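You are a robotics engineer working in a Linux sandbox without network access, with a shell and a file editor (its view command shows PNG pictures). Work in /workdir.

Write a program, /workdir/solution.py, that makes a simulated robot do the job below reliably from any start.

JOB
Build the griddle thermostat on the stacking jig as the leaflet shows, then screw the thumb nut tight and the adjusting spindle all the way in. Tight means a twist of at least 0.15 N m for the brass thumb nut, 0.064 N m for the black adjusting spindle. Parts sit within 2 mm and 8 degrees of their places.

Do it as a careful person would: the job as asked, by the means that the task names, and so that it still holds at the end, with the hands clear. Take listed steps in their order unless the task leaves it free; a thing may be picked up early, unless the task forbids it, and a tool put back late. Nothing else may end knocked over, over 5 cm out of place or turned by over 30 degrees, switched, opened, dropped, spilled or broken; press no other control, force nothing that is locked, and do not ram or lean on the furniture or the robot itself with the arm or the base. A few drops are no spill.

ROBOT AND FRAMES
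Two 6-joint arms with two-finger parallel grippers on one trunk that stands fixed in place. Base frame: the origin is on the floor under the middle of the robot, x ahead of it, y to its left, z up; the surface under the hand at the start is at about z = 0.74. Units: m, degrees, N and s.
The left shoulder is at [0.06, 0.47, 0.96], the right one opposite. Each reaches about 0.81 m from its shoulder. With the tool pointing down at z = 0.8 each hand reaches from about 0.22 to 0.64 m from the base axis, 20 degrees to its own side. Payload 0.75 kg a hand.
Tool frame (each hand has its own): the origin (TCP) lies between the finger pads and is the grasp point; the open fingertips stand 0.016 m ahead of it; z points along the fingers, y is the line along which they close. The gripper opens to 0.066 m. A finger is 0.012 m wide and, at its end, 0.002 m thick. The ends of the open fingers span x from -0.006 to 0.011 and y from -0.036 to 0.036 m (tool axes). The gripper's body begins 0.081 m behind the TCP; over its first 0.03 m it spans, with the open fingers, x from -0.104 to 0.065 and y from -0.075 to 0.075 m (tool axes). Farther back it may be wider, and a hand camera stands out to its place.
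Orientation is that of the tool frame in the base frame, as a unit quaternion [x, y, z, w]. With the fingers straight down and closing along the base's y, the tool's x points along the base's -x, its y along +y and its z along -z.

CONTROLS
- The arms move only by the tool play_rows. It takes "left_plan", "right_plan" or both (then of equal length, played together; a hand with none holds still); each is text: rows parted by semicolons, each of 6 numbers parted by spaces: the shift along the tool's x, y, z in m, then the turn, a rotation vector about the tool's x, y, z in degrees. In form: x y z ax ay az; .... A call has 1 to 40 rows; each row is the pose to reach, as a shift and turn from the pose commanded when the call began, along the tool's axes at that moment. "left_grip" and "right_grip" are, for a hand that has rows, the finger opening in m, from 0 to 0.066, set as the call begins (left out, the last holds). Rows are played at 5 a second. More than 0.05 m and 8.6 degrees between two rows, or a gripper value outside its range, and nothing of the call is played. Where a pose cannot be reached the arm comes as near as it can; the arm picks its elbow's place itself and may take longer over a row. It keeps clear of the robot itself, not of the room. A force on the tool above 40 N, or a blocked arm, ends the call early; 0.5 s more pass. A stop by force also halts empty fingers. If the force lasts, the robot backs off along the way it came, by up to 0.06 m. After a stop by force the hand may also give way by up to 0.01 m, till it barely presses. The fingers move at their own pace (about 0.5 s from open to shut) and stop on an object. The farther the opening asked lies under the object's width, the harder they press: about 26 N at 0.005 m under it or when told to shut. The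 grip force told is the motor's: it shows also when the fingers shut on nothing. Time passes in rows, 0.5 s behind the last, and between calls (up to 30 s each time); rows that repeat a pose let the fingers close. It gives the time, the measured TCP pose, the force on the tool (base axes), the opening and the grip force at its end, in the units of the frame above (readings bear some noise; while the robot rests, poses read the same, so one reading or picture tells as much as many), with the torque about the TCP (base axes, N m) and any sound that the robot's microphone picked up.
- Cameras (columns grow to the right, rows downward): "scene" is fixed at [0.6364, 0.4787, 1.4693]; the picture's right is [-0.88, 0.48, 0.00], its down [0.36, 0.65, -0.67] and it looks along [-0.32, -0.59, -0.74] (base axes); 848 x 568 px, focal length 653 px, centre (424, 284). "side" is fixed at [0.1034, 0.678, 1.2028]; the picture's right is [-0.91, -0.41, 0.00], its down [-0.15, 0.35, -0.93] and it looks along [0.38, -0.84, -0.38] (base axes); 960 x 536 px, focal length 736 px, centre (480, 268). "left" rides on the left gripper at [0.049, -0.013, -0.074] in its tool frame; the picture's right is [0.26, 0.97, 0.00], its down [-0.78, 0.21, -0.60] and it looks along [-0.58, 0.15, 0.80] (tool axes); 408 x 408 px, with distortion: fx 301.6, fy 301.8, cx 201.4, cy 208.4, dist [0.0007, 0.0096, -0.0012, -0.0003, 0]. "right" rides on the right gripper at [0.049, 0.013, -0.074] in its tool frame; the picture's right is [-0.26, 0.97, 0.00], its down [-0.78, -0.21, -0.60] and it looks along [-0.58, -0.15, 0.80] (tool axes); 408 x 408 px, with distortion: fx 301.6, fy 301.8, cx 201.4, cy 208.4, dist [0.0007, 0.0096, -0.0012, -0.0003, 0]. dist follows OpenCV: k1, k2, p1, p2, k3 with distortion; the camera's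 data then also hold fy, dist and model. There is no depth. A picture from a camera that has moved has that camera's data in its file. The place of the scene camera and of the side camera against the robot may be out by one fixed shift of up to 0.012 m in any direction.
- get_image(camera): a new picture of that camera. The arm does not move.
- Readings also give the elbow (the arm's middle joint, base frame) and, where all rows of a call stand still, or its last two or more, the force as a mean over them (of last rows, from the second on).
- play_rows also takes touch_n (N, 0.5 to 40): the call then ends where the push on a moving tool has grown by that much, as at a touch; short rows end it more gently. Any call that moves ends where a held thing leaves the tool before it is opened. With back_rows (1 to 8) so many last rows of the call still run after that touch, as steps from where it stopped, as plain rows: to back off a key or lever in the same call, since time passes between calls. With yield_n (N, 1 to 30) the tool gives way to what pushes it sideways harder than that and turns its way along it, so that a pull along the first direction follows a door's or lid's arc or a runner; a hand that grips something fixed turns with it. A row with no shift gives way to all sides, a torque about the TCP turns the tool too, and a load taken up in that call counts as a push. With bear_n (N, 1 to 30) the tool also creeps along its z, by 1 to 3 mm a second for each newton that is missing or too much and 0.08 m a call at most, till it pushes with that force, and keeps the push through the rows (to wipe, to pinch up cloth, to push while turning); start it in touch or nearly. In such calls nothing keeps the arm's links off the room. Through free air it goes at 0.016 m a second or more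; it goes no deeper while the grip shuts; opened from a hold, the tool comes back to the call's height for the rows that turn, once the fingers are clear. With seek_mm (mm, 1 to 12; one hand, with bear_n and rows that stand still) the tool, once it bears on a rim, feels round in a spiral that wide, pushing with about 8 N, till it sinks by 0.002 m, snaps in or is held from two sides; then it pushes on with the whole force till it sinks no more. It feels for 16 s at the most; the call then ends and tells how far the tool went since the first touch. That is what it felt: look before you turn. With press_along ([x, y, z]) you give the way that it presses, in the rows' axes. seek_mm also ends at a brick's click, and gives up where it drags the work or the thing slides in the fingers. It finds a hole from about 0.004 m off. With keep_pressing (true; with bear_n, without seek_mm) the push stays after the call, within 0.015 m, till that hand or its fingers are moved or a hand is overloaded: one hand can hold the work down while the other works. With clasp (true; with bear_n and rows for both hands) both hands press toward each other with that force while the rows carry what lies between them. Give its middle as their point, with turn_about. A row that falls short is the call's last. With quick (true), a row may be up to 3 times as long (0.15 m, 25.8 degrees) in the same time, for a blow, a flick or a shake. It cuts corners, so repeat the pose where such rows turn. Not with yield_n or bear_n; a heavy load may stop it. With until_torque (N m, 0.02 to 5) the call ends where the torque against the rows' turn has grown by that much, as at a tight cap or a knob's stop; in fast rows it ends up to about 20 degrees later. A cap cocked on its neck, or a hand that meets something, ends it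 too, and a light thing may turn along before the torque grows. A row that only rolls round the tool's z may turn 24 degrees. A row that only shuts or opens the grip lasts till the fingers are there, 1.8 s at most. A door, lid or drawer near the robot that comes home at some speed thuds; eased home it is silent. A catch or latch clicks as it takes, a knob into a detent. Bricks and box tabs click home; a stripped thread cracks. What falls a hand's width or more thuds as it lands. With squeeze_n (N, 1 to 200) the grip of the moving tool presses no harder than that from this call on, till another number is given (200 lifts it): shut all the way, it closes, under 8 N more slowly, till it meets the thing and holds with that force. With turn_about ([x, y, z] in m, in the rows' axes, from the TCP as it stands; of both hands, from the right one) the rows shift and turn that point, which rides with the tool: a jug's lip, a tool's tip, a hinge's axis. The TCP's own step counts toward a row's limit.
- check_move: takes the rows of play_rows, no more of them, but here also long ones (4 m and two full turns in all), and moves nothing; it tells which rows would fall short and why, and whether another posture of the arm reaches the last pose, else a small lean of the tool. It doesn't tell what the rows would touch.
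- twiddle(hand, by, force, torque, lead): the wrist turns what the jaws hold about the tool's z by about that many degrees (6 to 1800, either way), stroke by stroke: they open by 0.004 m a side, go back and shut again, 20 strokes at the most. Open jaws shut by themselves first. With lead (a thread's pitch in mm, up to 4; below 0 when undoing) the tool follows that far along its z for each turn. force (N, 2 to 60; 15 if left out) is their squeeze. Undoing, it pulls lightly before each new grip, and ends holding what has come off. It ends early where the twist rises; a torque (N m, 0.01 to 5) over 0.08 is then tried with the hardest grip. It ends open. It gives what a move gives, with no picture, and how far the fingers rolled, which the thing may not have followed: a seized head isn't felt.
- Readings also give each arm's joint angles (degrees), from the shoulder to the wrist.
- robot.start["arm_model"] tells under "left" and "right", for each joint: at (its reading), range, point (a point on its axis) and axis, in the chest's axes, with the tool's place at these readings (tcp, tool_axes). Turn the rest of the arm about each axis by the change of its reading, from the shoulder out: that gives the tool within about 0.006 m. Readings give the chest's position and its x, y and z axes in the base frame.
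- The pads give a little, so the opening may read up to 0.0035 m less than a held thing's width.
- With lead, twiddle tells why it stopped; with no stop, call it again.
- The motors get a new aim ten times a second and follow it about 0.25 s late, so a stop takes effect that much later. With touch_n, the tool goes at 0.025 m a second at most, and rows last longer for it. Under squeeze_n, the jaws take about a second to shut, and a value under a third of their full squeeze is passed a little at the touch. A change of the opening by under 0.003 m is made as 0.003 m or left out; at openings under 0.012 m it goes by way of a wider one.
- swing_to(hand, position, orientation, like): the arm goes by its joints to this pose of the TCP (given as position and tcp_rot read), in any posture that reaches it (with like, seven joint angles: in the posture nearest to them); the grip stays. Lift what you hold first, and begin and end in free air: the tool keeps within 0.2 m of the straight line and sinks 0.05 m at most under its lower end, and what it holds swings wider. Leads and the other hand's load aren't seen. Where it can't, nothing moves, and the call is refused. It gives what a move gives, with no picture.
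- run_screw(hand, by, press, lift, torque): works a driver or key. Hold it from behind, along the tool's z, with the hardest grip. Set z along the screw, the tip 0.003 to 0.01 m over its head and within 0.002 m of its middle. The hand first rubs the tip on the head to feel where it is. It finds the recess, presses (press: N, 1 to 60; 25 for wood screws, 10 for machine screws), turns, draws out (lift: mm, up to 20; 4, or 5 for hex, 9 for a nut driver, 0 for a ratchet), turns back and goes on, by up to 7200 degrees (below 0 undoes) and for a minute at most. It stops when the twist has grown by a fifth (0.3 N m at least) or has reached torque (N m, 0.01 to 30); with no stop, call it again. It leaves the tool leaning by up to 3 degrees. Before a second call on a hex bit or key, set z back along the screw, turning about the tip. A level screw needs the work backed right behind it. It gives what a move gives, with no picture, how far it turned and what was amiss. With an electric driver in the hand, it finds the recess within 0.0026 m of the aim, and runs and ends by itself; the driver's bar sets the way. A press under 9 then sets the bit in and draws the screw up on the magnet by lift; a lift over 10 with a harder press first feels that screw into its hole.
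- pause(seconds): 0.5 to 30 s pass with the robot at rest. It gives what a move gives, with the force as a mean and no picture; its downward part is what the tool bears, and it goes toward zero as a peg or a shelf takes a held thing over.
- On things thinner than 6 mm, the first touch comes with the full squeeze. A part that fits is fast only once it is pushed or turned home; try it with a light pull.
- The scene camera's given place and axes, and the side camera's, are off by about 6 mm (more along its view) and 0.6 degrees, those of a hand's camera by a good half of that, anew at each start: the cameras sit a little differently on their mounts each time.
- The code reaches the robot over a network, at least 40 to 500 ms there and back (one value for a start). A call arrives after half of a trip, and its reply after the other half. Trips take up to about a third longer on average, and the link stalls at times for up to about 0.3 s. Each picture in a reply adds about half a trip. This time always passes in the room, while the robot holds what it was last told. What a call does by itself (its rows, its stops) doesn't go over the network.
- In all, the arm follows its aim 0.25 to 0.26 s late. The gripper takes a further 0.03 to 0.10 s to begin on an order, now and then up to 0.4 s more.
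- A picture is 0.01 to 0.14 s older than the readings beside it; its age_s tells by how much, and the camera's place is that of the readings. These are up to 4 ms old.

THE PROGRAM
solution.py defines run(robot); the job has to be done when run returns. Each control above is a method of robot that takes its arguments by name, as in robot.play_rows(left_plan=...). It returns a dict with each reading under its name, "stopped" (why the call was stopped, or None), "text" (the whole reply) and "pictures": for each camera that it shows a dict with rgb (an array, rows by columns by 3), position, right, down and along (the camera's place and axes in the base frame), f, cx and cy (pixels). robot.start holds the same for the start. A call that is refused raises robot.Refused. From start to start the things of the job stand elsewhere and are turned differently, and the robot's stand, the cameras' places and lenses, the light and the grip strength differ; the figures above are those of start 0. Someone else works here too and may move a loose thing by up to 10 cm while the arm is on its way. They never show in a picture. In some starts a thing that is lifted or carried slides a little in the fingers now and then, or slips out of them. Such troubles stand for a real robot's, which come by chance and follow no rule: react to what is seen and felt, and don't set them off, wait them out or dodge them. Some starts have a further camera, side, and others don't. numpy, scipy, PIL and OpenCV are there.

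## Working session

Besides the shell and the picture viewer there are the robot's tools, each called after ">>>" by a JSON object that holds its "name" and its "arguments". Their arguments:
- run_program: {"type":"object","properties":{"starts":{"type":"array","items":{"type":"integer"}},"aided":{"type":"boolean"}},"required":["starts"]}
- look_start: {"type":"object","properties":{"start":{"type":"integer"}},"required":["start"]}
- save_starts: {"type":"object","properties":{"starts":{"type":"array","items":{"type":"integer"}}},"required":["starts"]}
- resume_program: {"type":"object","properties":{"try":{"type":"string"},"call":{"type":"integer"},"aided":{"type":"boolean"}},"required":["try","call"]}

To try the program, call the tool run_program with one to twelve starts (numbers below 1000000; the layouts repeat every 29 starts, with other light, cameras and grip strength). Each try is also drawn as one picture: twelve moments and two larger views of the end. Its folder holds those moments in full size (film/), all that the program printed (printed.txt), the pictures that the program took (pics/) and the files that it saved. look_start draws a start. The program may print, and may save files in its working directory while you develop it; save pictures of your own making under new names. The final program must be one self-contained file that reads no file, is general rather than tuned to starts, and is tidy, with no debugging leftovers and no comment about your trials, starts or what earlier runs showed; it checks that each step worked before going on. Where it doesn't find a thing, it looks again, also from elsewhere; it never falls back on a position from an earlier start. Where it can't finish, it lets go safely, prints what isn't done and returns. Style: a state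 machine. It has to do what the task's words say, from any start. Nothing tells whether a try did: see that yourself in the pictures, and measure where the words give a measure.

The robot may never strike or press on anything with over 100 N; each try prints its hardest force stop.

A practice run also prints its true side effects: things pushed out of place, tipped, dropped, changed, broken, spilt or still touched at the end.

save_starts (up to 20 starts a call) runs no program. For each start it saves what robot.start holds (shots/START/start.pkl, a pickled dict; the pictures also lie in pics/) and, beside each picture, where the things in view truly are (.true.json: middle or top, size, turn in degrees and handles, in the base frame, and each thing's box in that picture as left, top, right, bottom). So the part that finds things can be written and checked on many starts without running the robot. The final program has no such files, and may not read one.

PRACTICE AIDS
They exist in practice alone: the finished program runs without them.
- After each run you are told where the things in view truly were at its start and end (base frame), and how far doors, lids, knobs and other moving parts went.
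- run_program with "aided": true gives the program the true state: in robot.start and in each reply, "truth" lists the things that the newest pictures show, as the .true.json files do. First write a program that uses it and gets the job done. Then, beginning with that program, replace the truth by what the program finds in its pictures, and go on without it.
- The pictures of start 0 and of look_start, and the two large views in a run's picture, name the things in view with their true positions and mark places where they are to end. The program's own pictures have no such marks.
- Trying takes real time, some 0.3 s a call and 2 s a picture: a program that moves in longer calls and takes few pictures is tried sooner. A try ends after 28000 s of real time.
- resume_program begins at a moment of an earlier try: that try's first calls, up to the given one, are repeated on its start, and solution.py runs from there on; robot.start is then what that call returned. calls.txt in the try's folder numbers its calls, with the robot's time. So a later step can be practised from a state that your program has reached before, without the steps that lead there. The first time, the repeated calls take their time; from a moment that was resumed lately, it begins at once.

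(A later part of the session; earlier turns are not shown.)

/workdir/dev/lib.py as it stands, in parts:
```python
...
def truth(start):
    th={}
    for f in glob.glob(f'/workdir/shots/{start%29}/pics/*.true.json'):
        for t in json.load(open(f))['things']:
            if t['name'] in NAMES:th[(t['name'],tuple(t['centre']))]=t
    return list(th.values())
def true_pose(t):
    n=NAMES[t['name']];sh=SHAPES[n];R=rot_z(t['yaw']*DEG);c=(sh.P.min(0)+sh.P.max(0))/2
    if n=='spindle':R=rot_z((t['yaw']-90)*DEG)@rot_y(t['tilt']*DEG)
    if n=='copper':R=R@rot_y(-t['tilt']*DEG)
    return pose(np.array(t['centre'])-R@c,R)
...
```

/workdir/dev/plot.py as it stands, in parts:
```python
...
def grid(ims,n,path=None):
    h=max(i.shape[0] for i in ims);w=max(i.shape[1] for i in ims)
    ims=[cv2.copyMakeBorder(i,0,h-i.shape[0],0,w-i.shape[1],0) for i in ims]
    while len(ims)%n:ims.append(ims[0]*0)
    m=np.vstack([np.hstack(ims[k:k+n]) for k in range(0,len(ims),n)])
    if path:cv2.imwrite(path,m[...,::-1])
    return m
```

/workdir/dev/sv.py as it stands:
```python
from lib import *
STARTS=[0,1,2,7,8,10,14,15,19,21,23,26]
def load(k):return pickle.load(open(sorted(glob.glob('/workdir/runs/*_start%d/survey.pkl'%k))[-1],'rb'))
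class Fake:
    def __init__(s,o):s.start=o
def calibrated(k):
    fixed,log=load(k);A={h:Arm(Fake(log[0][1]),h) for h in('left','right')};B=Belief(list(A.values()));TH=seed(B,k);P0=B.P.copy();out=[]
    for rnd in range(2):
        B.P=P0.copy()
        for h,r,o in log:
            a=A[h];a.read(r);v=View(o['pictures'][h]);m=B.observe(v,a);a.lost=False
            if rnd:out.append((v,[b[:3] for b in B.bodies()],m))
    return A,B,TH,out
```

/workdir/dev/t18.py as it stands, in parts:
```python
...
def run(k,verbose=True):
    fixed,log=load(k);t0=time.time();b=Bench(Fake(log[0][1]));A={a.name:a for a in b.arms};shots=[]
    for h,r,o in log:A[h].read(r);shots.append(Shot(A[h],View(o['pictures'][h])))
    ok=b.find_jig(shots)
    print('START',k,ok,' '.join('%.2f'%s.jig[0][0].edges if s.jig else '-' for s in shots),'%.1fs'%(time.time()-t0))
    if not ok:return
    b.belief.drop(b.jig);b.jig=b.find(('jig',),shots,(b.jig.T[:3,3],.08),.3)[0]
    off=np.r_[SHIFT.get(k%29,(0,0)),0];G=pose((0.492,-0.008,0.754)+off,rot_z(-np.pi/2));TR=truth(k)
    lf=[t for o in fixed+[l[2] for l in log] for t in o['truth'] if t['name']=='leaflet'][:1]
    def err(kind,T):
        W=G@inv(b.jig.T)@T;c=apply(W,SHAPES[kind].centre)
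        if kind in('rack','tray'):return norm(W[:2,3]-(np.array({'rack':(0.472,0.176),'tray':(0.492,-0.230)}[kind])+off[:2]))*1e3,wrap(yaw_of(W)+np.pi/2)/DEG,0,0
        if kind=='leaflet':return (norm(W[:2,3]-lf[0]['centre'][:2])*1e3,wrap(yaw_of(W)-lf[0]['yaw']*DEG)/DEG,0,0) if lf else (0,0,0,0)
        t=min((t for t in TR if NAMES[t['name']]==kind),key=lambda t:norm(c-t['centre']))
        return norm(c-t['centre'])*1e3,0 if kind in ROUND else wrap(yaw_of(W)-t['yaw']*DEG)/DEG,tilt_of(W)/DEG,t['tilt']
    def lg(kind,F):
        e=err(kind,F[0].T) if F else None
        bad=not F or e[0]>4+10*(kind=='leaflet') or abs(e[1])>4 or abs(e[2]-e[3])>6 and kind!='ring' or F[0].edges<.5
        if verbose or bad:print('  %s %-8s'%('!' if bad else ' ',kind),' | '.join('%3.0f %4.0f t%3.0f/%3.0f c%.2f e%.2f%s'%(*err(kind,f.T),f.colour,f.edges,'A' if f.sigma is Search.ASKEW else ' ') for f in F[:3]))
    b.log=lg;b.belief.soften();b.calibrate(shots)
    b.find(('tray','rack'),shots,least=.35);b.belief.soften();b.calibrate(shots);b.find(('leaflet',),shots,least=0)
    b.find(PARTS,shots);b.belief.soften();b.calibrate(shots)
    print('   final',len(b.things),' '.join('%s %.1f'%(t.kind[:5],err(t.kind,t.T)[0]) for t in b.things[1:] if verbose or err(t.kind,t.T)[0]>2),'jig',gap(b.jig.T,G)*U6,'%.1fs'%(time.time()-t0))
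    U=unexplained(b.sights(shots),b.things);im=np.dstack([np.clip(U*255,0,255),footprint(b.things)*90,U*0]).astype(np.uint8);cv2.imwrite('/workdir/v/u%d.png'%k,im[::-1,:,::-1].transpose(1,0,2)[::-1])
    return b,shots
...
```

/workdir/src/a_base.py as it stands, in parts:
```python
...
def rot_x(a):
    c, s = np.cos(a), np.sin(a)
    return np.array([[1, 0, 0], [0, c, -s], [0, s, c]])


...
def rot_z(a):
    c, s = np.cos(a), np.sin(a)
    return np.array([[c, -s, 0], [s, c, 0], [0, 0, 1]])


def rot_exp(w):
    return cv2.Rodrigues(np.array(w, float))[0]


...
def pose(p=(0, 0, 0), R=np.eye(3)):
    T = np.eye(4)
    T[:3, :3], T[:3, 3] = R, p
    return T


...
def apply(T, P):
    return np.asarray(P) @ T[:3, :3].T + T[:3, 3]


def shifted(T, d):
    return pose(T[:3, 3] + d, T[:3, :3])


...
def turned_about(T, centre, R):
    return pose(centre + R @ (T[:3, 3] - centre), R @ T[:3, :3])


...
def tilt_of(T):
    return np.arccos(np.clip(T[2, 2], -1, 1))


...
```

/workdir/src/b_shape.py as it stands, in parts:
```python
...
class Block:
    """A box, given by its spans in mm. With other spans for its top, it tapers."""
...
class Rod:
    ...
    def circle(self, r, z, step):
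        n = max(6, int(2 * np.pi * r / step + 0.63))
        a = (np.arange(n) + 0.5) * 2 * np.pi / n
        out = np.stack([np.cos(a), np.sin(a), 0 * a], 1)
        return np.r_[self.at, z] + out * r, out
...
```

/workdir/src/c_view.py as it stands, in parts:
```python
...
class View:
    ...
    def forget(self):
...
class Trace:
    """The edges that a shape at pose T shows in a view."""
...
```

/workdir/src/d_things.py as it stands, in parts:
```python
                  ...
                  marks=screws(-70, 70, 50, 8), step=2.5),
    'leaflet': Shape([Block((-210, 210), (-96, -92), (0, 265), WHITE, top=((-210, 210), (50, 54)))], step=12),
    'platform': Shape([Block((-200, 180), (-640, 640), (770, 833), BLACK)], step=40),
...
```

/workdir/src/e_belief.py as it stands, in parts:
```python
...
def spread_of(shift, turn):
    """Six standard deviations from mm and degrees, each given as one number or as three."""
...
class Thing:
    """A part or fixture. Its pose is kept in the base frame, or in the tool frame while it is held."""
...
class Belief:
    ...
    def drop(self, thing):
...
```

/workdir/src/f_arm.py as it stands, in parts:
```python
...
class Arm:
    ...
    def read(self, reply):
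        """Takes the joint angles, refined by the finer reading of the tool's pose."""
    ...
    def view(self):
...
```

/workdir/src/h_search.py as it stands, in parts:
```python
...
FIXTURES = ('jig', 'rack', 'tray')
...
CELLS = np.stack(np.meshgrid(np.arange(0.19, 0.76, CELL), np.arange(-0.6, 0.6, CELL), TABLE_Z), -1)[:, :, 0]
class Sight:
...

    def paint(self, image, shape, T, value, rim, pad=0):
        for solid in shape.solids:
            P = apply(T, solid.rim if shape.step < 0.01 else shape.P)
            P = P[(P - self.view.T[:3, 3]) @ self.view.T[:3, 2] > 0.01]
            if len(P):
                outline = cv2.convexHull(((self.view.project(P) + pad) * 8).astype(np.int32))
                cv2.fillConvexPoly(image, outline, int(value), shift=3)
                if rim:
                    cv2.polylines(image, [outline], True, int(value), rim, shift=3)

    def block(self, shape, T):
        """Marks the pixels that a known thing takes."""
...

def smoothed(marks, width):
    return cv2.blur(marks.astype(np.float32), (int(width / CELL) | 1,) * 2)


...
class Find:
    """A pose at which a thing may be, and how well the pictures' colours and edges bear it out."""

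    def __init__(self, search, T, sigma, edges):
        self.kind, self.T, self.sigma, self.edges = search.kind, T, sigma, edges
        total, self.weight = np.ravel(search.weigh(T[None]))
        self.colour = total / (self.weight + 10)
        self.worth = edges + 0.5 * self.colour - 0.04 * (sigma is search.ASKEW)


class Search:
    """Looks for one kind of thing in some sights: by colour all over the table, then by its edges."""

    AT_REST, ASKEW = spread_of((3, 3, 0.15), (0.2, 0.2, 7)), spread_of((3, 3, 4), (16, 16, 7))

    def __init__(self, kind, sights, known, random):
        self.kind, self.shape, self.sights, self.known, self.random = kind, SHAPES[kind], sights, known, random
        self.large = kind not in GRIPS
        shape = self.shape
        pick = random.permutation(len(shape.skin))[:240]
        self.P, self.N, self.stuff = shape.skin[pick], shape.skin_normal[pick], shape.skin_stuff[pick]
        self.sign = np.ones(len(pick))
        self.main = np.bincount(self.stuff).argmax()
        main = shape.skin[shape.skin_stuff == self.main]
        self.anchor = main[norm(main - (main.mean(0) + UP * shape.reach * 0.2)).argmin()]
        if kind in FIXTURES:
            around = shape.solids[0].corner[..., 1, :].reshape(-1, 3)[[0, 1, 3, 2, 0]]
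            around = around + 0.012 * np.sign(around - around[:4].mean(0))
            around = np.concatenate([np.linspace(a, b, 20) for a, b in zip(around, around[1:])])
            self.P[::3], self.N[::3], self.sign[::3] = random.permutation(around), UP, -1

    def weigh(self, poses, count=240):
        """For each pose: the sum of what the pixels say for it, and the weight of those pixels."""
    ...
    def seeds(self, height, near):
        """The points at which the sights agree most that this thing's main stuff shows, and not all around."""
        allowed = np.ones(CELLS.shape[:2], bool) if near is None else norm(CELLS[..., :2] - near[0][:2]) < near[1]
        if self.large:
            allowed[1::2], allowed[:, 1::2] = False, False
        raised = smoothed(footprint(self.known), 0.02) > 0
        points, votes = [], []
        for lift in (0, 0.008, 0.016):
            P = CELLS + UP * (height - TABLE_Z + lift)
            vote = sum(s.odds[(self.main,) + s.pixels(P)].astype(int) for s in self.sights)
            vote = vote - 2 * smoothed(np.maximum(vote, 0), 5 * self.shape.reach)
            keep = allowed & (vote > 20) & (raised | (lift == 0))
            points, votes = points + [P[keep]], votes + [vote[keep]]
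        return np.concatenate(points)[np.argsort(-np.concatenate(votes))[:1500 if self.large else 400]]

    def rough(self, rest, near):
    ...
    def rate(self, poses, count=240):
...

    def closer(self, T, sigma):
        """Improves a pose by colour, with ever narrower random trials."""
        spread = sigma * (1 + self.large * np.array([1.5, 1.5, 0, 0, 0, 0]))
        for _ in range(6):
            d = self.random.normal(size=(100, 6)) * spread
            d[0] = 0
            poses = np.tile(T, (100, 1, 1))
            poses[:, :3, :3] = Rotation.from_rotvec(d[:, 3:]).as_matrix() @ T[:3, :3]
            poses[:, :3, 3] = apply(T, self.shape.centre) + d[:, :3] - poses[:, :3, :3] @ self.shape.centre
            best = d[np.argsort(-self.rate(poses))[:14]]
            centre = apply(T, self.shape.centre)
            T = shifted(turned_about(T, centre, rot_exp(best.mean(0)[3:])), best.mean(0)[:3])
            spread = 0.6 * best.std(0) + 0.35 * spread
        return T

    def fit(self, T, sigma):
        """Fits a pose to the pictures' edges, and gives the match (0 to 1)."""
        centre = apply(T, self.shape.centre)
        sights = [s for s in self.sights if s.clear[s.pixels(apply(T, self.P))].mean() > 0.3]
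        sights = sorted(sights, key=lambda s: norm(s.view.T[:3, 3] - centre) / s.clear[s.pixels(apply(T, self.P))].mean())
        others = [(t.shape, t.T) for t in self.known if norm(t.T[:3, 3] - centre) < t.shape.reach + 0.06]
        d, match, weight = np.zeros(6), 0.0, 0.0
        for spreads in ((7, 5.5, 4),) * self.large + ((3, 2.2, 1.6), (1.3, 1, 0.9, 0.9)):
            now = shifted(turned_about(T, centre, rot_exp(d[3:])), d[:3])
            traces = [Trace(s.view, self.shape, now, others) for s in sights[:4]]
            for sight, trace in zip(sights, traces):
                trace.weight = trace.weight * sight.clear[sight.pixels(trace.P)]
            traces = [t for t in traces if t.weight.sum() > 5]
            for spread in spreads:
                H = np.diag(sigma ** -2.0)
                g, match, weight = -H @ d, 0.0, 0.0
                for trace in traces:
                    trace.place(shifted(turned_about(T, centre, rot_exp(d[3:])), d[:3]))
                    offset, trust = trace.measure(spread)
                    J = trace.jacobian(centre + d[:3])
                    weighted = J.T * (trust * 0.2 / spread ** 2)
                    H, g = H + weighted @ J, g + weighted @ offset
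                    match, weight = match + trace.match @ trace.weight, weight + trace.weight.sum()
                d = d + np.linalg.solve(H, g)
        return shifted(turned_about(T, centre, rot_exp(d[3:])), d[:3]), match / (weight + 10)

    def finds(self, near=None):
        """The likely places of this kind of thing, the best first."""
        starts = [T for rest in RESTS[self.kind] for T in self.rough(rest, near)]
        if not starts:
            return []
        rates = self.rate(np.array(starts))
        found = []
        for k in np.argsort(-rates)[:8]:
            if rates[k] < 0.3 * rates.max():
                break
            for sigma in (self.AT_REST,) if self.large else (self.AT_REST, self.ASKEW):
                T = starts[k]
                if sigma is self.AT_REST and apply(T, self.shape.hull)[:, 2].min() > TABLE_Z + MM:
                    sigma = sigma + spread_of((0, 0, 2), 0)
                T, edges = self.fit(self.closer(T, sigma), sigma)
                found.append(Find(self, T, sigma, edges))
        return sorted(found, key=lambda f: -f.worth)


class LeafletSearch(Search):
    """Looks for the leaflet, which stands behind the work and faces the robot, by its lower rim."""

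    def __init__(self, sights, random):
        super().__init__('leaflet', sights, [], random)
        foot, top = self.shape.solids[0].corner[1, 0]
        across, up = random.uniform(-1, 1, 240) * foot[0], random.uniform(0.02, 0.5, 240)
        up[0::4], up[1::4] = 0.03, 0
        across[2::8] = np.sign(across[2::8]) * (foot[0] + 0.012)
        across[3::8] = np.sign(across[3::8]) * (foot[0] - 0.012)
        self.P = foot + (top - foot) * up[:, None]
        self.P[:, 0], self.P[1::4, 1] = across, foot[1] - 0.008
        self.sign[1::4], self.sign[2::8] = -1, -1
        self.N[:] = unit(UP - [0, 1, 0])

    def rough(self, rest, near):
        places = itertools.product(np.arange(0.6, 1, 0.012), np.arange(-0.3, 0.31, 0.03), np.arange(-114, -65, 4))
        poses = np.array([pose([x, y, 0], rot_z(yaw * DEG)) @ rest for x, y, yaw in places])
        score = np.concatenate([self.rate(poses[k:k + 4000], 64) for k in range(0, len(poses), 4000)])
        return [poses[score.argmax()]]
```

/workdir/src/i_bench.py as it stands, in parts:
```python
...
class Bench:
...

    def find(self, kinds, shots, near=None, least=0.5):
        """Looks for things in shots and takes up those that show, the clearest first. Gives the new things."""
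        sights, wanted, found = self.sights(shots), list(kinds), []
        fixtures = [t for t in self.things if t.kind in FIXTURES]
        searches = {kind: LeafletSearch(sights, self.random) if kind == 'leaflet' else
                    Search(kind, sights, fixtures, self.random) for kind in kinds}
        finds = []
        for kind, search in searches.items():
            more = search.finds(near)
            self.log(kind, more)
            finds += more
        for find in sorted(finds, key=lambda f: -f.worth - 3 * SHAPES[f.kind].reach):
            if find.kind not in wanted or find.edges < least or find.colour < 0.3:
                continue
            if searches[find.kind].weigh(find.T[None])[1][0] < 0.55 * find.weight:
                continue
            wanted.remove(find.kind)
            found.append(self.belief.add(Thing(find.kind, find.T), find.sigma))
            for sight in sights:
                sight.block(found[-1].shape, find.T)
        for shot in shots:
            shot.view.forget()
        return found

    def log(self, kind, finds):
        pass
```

View /workdir/v/b.png

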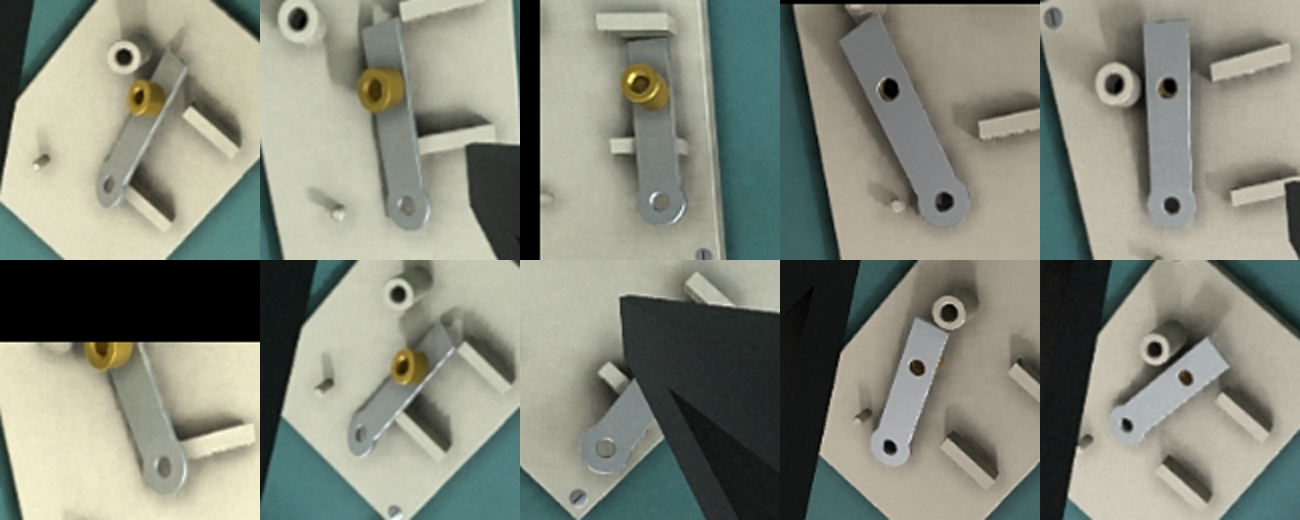

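```bash
cd /workdir && python3 - <<'E'
s=open('src/h_search.py').read()
s=s.replace('''def smoothed(''','''class Ground:
    """The height of the table and of the fixtures on it."""

    def __init__(self, fixtures):
        self.z = np.full((1200, 600), TABLE_Z, np.float32)
        tops = [apply(t.T, solid.rim) for t in fixtures for solid in t.shape.solids]
        for P in sorted(tops, key=lambda P: P[:, 2].max()):
            outline = cv2.convexHull(((P - CELLS[0, 0])[:, :2] / MM * 8).astype(np.int32))
            cv2.fillConvexPoly(self.z, outline, float(P[:, 2].max()), shift=3)
        self.z = cv2.erode(self.z, np.ones((4, 4), np.uint8))

    def under(self, P):
        at = np.clip((P - CELLS[0, 0])[..., :2] / MM + 1, 0, (599, 1199)).astype(int)
        return self.z[at[..., 1], at[..., 0]]

    def gaps(self, shape, poses):
        """How far the shape floats over the ground at each pose."""
        P = shape.P[::3] @ poses[:, :3, :3].transpose(0, 2, 1) + poses[:, None, :3, 3]
        return (P[..., 2] - self.under(P)).min(1)


def smoothed(''')
s=s.replace('''        self.worth = edges + 0.5 * self.colour - 0.04 * (sigma is search.ASKEW)''','''        adrift = max(abs(search.ground.gaps(search.shape, T[None])[0]) - 1.5 * MM, 0)
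        self.edges -= min(40 * adrift, 0.25)
        self.worth = self.edges + 0.5 * self.colour - 0.03 * (sigma is search.ASKEW)''')
s=s.replace('''spread_of((3, 3, 0.15), (0.2, 0.2, 7)), spread_of((3, 3, 4), (16, 16, 7))''','''spread_of((3, 3, 0.15), (0.2, 0.2, 7)), spread_of((3, 3, 2), (16, 16, 7))''')
s=s.replace('''        self.large = kind not in GRIPS
''','''        self.large, self.ground = kind not in GRIPS, Ground(known)
''')
old=s[s.index("    def closer(self"):s.index("    def fit(self")]
new='''    def closer(self, T, sigma):
        """Improves a pose by colour, with ever narrower random trials, each set down on the ground."""
        spread = sigma * (1 + self.large * np.array([1.5, 1.5, 0, 0, 0, 0]))
        for _ in range(6 if sigma is self.AT_REST else 8):
            d = self.random.normal(size=(100, 6)) * spread
            d[0] = 0
            centre = apply(T, self.shape.centre)
            poses = np.tile(T, (100, 1, 1))
            poses[:, :3, :3] = Rotation.from_rotvec(d[:, 3:]).as_matrix() @ T[:3, :3]
            poses[:, :3, 3] = centre + d[:, :3] - poses[:, :3, :3] @ self.shape.centre
            gaps = self.ground.gaps(self.shape, poses)
            poses[:, 2, 3], d[:, 2] = poses[:, 2, 3] - gaps, d[:, 2] - gaps
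            order = np.argsort(-self.rate(poses))
            best = d[order[:14]]
            T = shifted(turned_about(T, centre, rot_exp(best.mean(0)[3:])), best.mean(0)[:3])
            spread = 0.6 * best.std(0) + 0.35 * spread
        return poses[order[0]]

'''
s=s.replace(old,new)
old=s[s.index("        rates = self.rate(np.array(starts))"):s.index("class LeafletSearch")]
new='''        rates = self.rate(np.array(starts))
        found = []
        for k in np.argsort(-rates)[:4 if self.large else 7]:
            if rates[k] > 0.3 * rates.max():
                found += self.refine(starts[k])
        best = max(found, key=lambda f: f.worth)
        for turn in self.mistakes():
            found += self.refine(best.T @ turn)
        return sorted(found, key=lambda f: -f.worth)

    def refine(self, T):
        return [Find(self, *self.fit(self.closer(T, sigma), sigma), sigma)
                for sigma in ((self.AT_REST,) if self.large else (self.AT_REST, self.ASKEW))]

    def mistakes(self):
        """The turns about its middle after which the thing looks much the same."""
        if self.kind in TWO_ENDED + ('leaflet',):
            return []
        turns = [rot_x(np.pi)] if self.kind in ROUND else [rot_z(np.pi)]
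        if self.kind in ('bimetal', 'brass', 'copper', 'bridge'):
            turns += [rot_x(a * DEG) for a in (180, 35, -35)]
        return [turned_about(pose(), self.shape.centre, R) for R in turns]


'''
s=s.replace(old,new)
s=s.replace("def __init__(self, search, T, sigma, edges):","def __init__(self, search, T, edges, sigma):")
open('src/h_search.py','w').write(s)

s=open('src/i_bench.py').read()
old=s[s.index("    def find(self, kinds"):s.index("    def log(")]
new='''    def find(self, kinds, shots, near=None, least=0.5):
        """Looks for things in shots and takes up those that show, the clearest first. Gives the new things."""
        sights, wanted, found = self.sights(shots), list(kinds), []
        fixtures = [t for t in self.things if t.kind in FIXTURES]
        searches = {kind: LeafletSearch(sights, self.random) if kind == 'leaflet' else
                    Search(kind, sights, fixtures, self.random) for kind in kinds}
        while wanted:
            finds, before = [], len(found)
            for kind in dict.fromkeys(wanted):
                more = searches[kind].finds(near)
                self.log(kind, more)
                finds += [f for f in more if f.edges > least and f.colour > 0.3]
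            spoilt = set()
            for find in sorted(finds, key=lambda f: -f.worth - 3 * SHAPES[f.kind].reach):
                if find.kind not in wanted or find.kind in spoilt:
                    continue
                if searches[find.kind].weigh(find.T[None])[1][0] < 0.55 * find.weight:
                    spoilt |= {find.kind} - {t.kind for t in found}
                    continue
                wanted.remove(find.kind)
                found.append(self.belief.add(Thing(find.kind, find.T), find.sigma))
                for sight in sights:
                    sight.block(found[-1].shape, find.T)
            if len(found) == before:
                break
        for shot in shots:
            shot.view.forget()
        return found

'''
s=s.replace(old,new)
open('src/i_bench.py','w').write(s)
s=open('dev/t18.py').read()
s=s.replace('''        if verbose or bad:print('  %s %-8s'%('!' if bad else ' ',kind),' | '.join('%3.0f %4.0f t%3.0f/%3.0f c%.2f e%.2f%s'%(*err(kind,f.T),f.colour,f.edges,'A' if f.sigma is Search.ASKEW else ' ') for f in F[:3]))
''','''        last[kind]=(bad,'  %s %-8s'%('!' if bad else ' ',kind)+' | '.join('%3.0f %4.0f t%3.0f/%3.0f c%.2f e%.2f%s'%(*err(kind,f.T),f.colour,f.edges,'A' if f.sigma is Search.ASKEW else ' ') for f in F[:3]))
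        if verbose:print(last[kind][1])
    last={}
''').replace("    print('   final'","    [print(v[1]) for v in last.values() if v[0] and not verbose]\n    print('   final'")
open('dev/t18.py','w').write(s)
E
cd dev && export OPENBLAS_NUM_THREADS=1 && (python3 t18.py 0 1 2 7 8 10 > /tmp/a.txt 2>&1 & python3 t18.py 14 15 19 21 23 26 > /tmp/b.txt 2>&1; wait; cat /tmp/a.txt /tmp/b.txt | sed 's/True.* \([0-9.]*s\)$//')
```

```text
START 0 
   final 15  jig [10.08 -2.58  0.05 -0.07  0.02  0.2 ] 27.9s
START 1 
  ! rack      1    0 t  0/  0 c0.82 e0.50  |   3 -179 t  0/  0 c0.82 e0.38  |   2 -179 t  0/  0 c0.82 e0.38 
  ! leaflet   2   -0 t  0/  0 c0.87 e0.45 
  ! ring    289    0 t 90/  0 c0.81 e0.21  | 276    0 t 90/  0 c0.80 e0.20  | 283    0 t 90/  0 c0.81 e0.20 
   final 14 leafl 2.4 nut 2.0 jig [-3.28  6.42  0.24 -0.08 -0.2   0.65] 29.1s
START 2 
  ! leaflet   1   -1 t  0/  0 c0.87 e0.42 
   final 15  jig [ 2.32 -4.49 -0.    0.01 -0.08 -0.18] 25.3s
START 7 
  ! bridge  465   83 t169/ 42 c0.65 e0.38  | 484   84 t168/ 42 c0.64 e0.36  | 466   84 t143/ 42 c0.67 e0.34 
  ! bracket 658   94 t 13/  0 c0.66 e0.33A | 671   94 t  0/  0 c0.55 e0.34  | 652   95 t  0/  0 c0.66 e0.25 
  ! tube      3    0 t  6/  0 c0.57 e0.82A |   2    0 t  0/  0 c0.48 e0.79  | 421    0 t  0/  0 c0.14 e0.02 
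  ! ring    254    0 t 90/  0 c0.80 e0.20  | 224    0 t 90/  0 c0.80 e0.19  | 256    0 t 90/  0 c0.76 e0.21 
   final 12 leafl 4.1 tube 2.5 jig [ 4.07 -9.68  0.06 -0.15  0.07 -0.88] 27.5s
START 8 
  ! leaflet  60   -1 t  0/  0 c0.73 e0.20 
  ! bridge  472  103 t143/  0 c0.71 e0.29  | 465   83 t142/  0 c0.75 e0.27A | 468 -100 t142/  0 c0.73 e0.25 
  ! ring    128    0 t 90/  0 c0.81 e0.37  | 129    0 t 90/  0 c0.81 e0.35  | 129    0 t 92/  0 c0.79 e0.33A
   final 13 leafl 60.3 nut 2.2 jig [ 6.77 -2.65  0.14  0.02 -0.21 -0.18] 37.2s
START 10 
  ! leaflet   8   -2 t  0/  0 c0.74 e0.14 
  ! bracket   5    0 t  0/  0 c0.41 e0.54  |   4  179 t  0/  0 c0.36 e0.33  |   3  180 t  0/  0 c0.36 e0.33 
  ! spindle   0    0 t 67/ 67 c0.67 e0.50  |   1    0 t 67/ 67 c0.67 e0.52A |  15    0 t169/ 67 c0.42 e0.26A
   final 15 leafl 8.3 jig [ 2.36 -2.97  0.05 -0.01  0.08 -0.6 ] 29.4s
START 14 
  ! leaflet   3   -1 t  0/  0 c0.85 e0.47 
  ! bridge  447   95 t169/ 34 c0.54 e0.55  | 453  -87 t169/ 34 c0.56 e0.51  | 449   95 t143/ 34 c0.57 e0.42 
   final 15 leafl 2.8 ring 2.1 bridg 445.7 jig [ 4.44 -4.32  0.17 -0.08  0.03 -0.21] 27.9s
START 15 
  ! leaflet   3    0 t  0/  0 c0.89 e0.42 
  ! bridge  451  115 t137/  0 c0.63 e0.42A | 447  102 t143/  0 c0.60 e0.36  | 447  102 t169/  0 c0.54 e0.38 
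   final 14 leafl 2.6 jig [ 3.32 -5.4   0.09 -0.04  0.06 -0.32] 27.6s
START 19 
  ! leaflet   7    0 t  0/  0 c0.87 e0.39 
   final 15 leafl 7.0 jig [-4.51 -3.24  0.14 -0.05 -0.05  0.12] 29.5s
START 21 
  ! leaflet   6    2 t  0/  0 c0.80 e0.46 
   final 15 leafl 5.8 jig [-1.39 -6.61  0.09 -0.08 -0.03 -0.41] 29.0s
START 23 
  ! leaflet  22   -0 t  0/  0 c0.78 e0.00 
  ! bridge  547  167 t169/  0 c0.65 e0.32  | 547  169 t 13/  0 c0.59 e0.28A | 547  -39 t169/  0 c0.75 e0.13 
   final 13 brack 2.3 jig [-1.17 -0.55  0.2  -0.08 -0.28 -0.06] 26.1s
START 26 False - - - - - - - - - - - 0.78 0.71 0.61 2.9s
```

```bash
cd /workdir/dev && export OPENBLAS_NUM_THREADS=1 && cat > t20.py <<'E'
from t18 import *
import t18
k=int(sys.argv[1]);kind=sys.argv[2]
b,shots=run(k,False);off=np.r_[SHIFT.get(k%29,(0,0)),0];G=pose((0.492,-0.008,0.754)+off,rot_z(-np.pi/2))
S=b.sights(shots);se=Search(kind,S,[t for t in b.things if t.kind in FIXTURES],b.random)
for t in truth(k):
    if NAMES[t['name']]==kind:
        T=b.jig.T@inv(G)@true_pose(t);print(t['centre'],se.rate(T[None]),se.weigh(T[None]),[(round(f.colour,2),round(f.edges,2)) for f in se.refine(T)])
print([np.round(apply(f.T,se.shape.centre),3) for f in se.finds()][:4])
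ims=[]
for s in S:
    o=s.odds[se.main][1:-1,1:-1].astype(float);im=s.view.rgb.copy();im[o>20]=(0.4*im[o>20]+[150,0,0]).astype(np.uint8);im[s.clear[1:-1,1:-1]==0]//=3;ims.append(cv2.resize(im,(272,272),interpolation=cv2.INTER_AREA))
ims.append(cv2.resize(cv2.imread('/workdir/v/u%d.png'%k)[...,::-1],(272,130)))
grid(ims,5,'/workdir/v/b.png')
E
python3 t20.py 15 bridge
```

```text
START 15 True 0.69 0.62 - - - - 0.71 0.51 - 0.59 - - 0.71 0.53 3.2s
  ! leaflet   3    0 t  0/  0 c0.89 e0.42 
  ! bridge  451  115 t137/  0 c0.63 e0.42A | 447  102 t143/  0 c0.60 e0.36  | 447  102 t169/  0 c0.54 e0.38 
   final 14 leafl 2.6 jig [ 3.32 -5.4   0.09 -0.04  0.06 -0.32] 28.5s
[0.491, -0.292, 0.754] [0.81] (array([84.62]), array([158.3])) [(np.float64(0.53), np.float64(0.69)), (np.float64(0.53), np.float64(0.69))]
[array([0.68, 0.12, 0.76]), array([0.68, 0.11, 0.74]), array([0.68, 0.12, 0.76]), array([0.67, 0.11, 0.74])]
```

View /workdir/v/b.png

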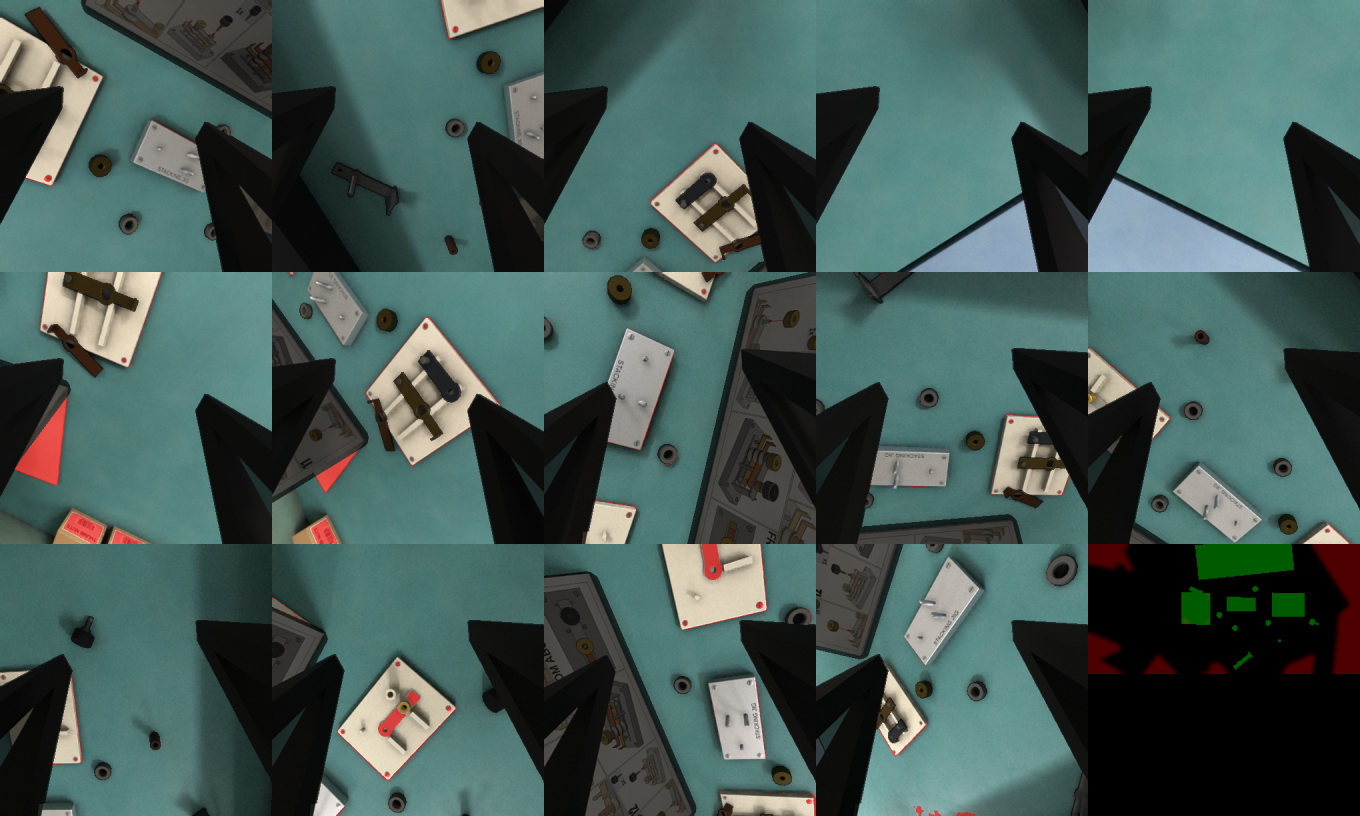

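```bash
cd /workdir && python3 - <<'E'
s=open('src/h_search.py').read()
s=s.replace('''    def paint(self, image''','''    def narrow(self):
        """Discounts patches of one stuff that are wider than any part."""
        width = int(0.04 * self.view.f / (self.view.T[2, 3] - TABLE_Z)) | 1
        for odds in self.odds:
            odds[:] = np.maximum(odds - 1.5 * np.maximum(cv2.blur(odds.astype(np.float32), (width, width)), 0), -100)
        self.odds *= self.clear.view(np.int8)

    def paint(self, image''')
s=s.replace('''        across, up = random.uniform(-1, 1, 240) * foot[0], random.uniform(0.02, 0.5, 240)
        up[0::4], up[1::4] = 0.03, 0
        across[2::8] = np.sign(across[2::8]) * (foot[0] + 0.012)
        across[3::8] = np.sign(across[3::8]) * (foot[0] - 0.012)
        self.P = foot + (top - foot) * up[:, None]
        self.P[:, 0], self.P[1::4, 1] = across, foot[1] - 0.008
        self.sign[1::4], self.sign[2::8] = -1, -1
''','''        across, up = random.uniform(-1, 1, 240) * foot[0], random.uniform(0, 0.15, 240)
        up[0::4], up[1::4] = 0.02, 0
        across[2::4] = np.sign(across[2::4]) * (foot[0] + 0.016)
        across[3::4] = np.sign(across[3::4]) * (foot[0] - 0.016)
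        self.P = foot + (top - foot) * up[:, None]
        self.P[:, 0], self.P[1::4, 1] = across, foot[1] - 0.008
        self.sign[1::4], self.sign[2::4] = -1, -1
''')
s=s.replace('''            vote = vote - 2 * smoothed(np.maximum(vote, 0), 5 * self.shape.reach)
''','')
s=s.replace('''        return np.concatenate(points)[np.argsort(-np.concatenate(votes))[:1500 if self.large else 400]]
''','''        points = np.concatenate(points)[np.argsort(-np.concatenate(votes))]
        tile = (points[:, :2] // (0.064 if self.large else 0.024)) @ (1, 100)
        rank = np.zeros(len(points))
        for k in np.unique(tile):
            rank[tile == k] = np.arange(np.count_nonzero(tile == k))
        return points[np.argsort(rank + 0.02 * np.arange(len(points)))[:1500 if self.large else 400]]
''')
open('src/h_search.py','w').write(s)
s=open('src/d_things.py').read()
s=s.replace("Block((-210, 210), (-96, -92), (0, 265)","Block((-210, 210), (-96, 96), (0, 265)")
open('src/d_things.py','w').write(s)
s=open('src/i_bench.py').read()
s=s.replace('''        fixtures = [t for t in self.things if t.kind in FIXTURES]
        searches''','''        for sight in sights if kinds[0] in GRIPS else ():
            sight.narrow()
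        fixtures = [t for t in self.things if t.kind in FIXTURES]
        searches''')
open('src/i_bench.py','w').write(s)
s=open('dev/t18.py').read()
s=s.replace("or F[0].edges<.5","or F[0].edges<.5 and kind in GRIPS")
open('dev/t18.py','w').write(s)
E
cd dev && export OPENBLAS_NUM_THREADS=1 && (python3 t18.py 0 1 2 7 8 10 > /tmp/a.txt 2>&1 & python3 t18.py 14 15 19 21 23 26 > /tmp/b.txt 2>&1; wait; cat /tmp/a.txt /tmp/b.txt | sed 's/True.* \([0-9.]*s\)$//')
```

```text
START 0 
   final 15 leafl 2.0 jig [10.08 -2.58  0.03 -0.07 -0.03  0.2 ] 29.5s
START 1 
   final 15 leafl 8.6 jig [-3.21  6.45  0.13 -0.06 -0.15  0.65] 26.0s
START 2 
   final 15  jig [ 2.32 -4.49  0.02  0.01 -0.1  -0.19] 27.3s
START 7 
  ! bridge  
   final 14 leafl 5.3 jig [ 4.05 -9.7   0.05 -0.15  0.06 -0.88] 24.1s
START 8 
   final 15 leafl 2.8 nut 2.2 jig [ 6.8  -2.65  0.11  0.02 -0.17 -0.17] 29.7s
START 10 
  ! spindle   0    0 t 67/ 67 c0.64 e0.50  |   1    0 t 67/ 67 c0.64 e0.52A |  13    0 t180/ 67 c0.42 e0.21 
   final 15 leafl 2.3 jig [ 2.33 -3.01  0.04 -0.01  0.09 -0.6 ] 26.9s
START 14 
  ! bridge  216  -93 t143/ 34 c0.45 e0.74  | 219  -93 t169/ 34 c0.32 e0.78  | 214  -92 t144/ 34 c0.46 e0.70A
   final 15 leafl 8.6 bridg 213.9 jig [ 4.52 -4.45  0.12 -0.09  0.03 -0.24] 27.8s
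START 15 
  ! brass     8   -0 t180/  0 c0.72 e0.74  |   1    0 t  0/  0 c0.71 e0.74  |   9   -0 t178/  0 c0.73 e0.75A
   final 15 leafl 5.0 brass 8.3 jig [ 3.29 -5.4   0.12 -0.05  0.06 -0.33] 25.9s
START 19 
   final 15 leafl 6.2 bridg 3.2 jig [-4.49 -3.32  0.08 -0.11 -0.03  0.1 ] 28.6s
START 21 
   final 15 leafl 4.0 jig [-1.41 -6.76  0.1  -0.09 -0.02 -0.39] 25.9s
START 23 
  ! bridge  381 -138 t  0/  0 c0.38 e0.47  | 368   -6 t  0/  0 c0.47 e0.41  | 378 -137 t 35/  0 c0.40 e0.45 
   final 14 leafl 3.5 brack 2.3 jig [-1.18 -0.54  0.2  -0.08 -0.28 -0.05] 24.0s
START 26 False - - - - - - - - - - - 0.78 0.71 0.61 2.5s
```

```bash
cd /workdir/dev && export OPENBLAS_NUM_THREADS=1 && cat > t20.py <<'E'
from t18 import *
import t18
k=int(sys.argv[1]);kind=sys.argv[2]
b,shots=run(k,False);off=np.r_[SHIFT.get(k%29,(0,0)),0];G=pose((0.492,-0.008,0.754)+off,rot_z(-np.pi/2))
[b.belief.drop(t) for t in list(b.things) if t.kind==kind]
S=b.sights(shots);[s.narrow() for s in S];se=Search(kind,S,[t for t in b.things if t.kind in FIXTURES],b.random)
for t in truth(k):
    if NAMES[t['name']]==kind:
        T=b.jig.T@inv(G)@true_pose(t);print(t['centre'],se.rate(T[None]),se.weigh(T[None]),[(round(f.colour,2),round(f.edges,2),round(tilt_of(f.T)/DEG)) for f in se.refine(T)])
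F=se.finds();print([np.round(apply(f.T,se.shape.centre),3) for f in F][:4])
ims=[]
for s in S:
    o=s.odds[se.main][1:-1,1:-1].astype(float);im=s.view.rgb.copy();im[o>20]=(0.4*im[o>20]+[150,0,0]).astype(np.uint8);im[s.clear[1:-1,1:-1]==0]//=3
    if F:
        for u in Trace(s.view,se.shape,F[0].T).uv:cv2.circle(im,tuple(u.astype(int)),1,(0,0,255),-1)
    ims.append(cv2.resize(im,(272,272),interpolation=cv2.INTER_AREA))
grid(ims[7:],7,'/workdir/v/b%d.png'%k)
E
python3 t20.py 14 bridge & python3 t20.py 7 bridge; wait; python3 t20.py 23 bridge; python3 -c "
import cv2,numpy as np
cv2.imwrite('/workdir/v/b.png',np.vstack([cv2.imread('/workdir/v/b%d.png'%k) for k in (14,7,23)]))"
```

```text
START 7 True - 0.47 - - - - 0.41 0.79 0.41 0.76 - - 0.78 0.43 3.1s
  ! bridge  
   final 14 leafl 5.3 jig [ 4.05 -9.7   0.05 -0.15  0.06 -0.88] 24.2s
[0.492, -0.285, 0.758] [-0.44] (array([-52.16]), array([206.24])) [(np.float64(-0.14), np.float64(0.43), 0), (np.float64(0.14), np.float64(0.56), 59)]
[]
START 14 True 0.64 0.53 0.75 - - - 0.53 0.74 0.73 0.69 - - 0.78 0.64 3.4s
  ! bridge  216  -93 t143/ 34 c0.45 e0.74  | 219  -93 t169/ 34 c0.32 e0.78  | 214  -92 t144/ 34 c0.46 e0.70A
   final 15 leafl 8.6 bridg 213.9 jig [ 4.52 -4.45  0.12 -0.09  0.03 -0.24] 29.1s
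[0.489, -0.219, 0.758] [-0.28] (array([-30.28]), array([164.66])) [(np.float64(-0.06), np.float64(0.27), 0), (np.float64(0.11), np.float64(0.67), 32)]
[array([ 0.73, -0.24,  0.75]), array([ 0.72, -0.24,  0.75]), array([ 0.73, -0.25,  0.75]), array([ 0.73, -0.24,  0.76])]
START 23 True 0.50 - - - - - - 0.45 0.61 - - - 0.69 0.49 2.8s
  ! bridge  381 -138 t  0/  0 c0.38 e0.47  | 368   -6 t  0/  0 c0.47 e0.41  | 378 -137 t 35/  0 c0.40 e0.45 
   final 14 leafl 3.5 brack 2.3 jig [-1.18 -0.54  0.2  -0.08 -0.28 -0.05] 25.6s
[0.568, -0.217, 0.763] [0.26] (array([32.73]), array([239.26])) [(np.float64(0.14), np.float64(0.64), 0), (np.float64(0.2), np.float64(0.5), 15)]
[array([ 0.21, -0.31,  0.75]), array([ 0.21, -0.32,  0.75]), array([ 0.21, -0.31,  0.75]), array([ 0.19, -0.27,  0.75])]
```

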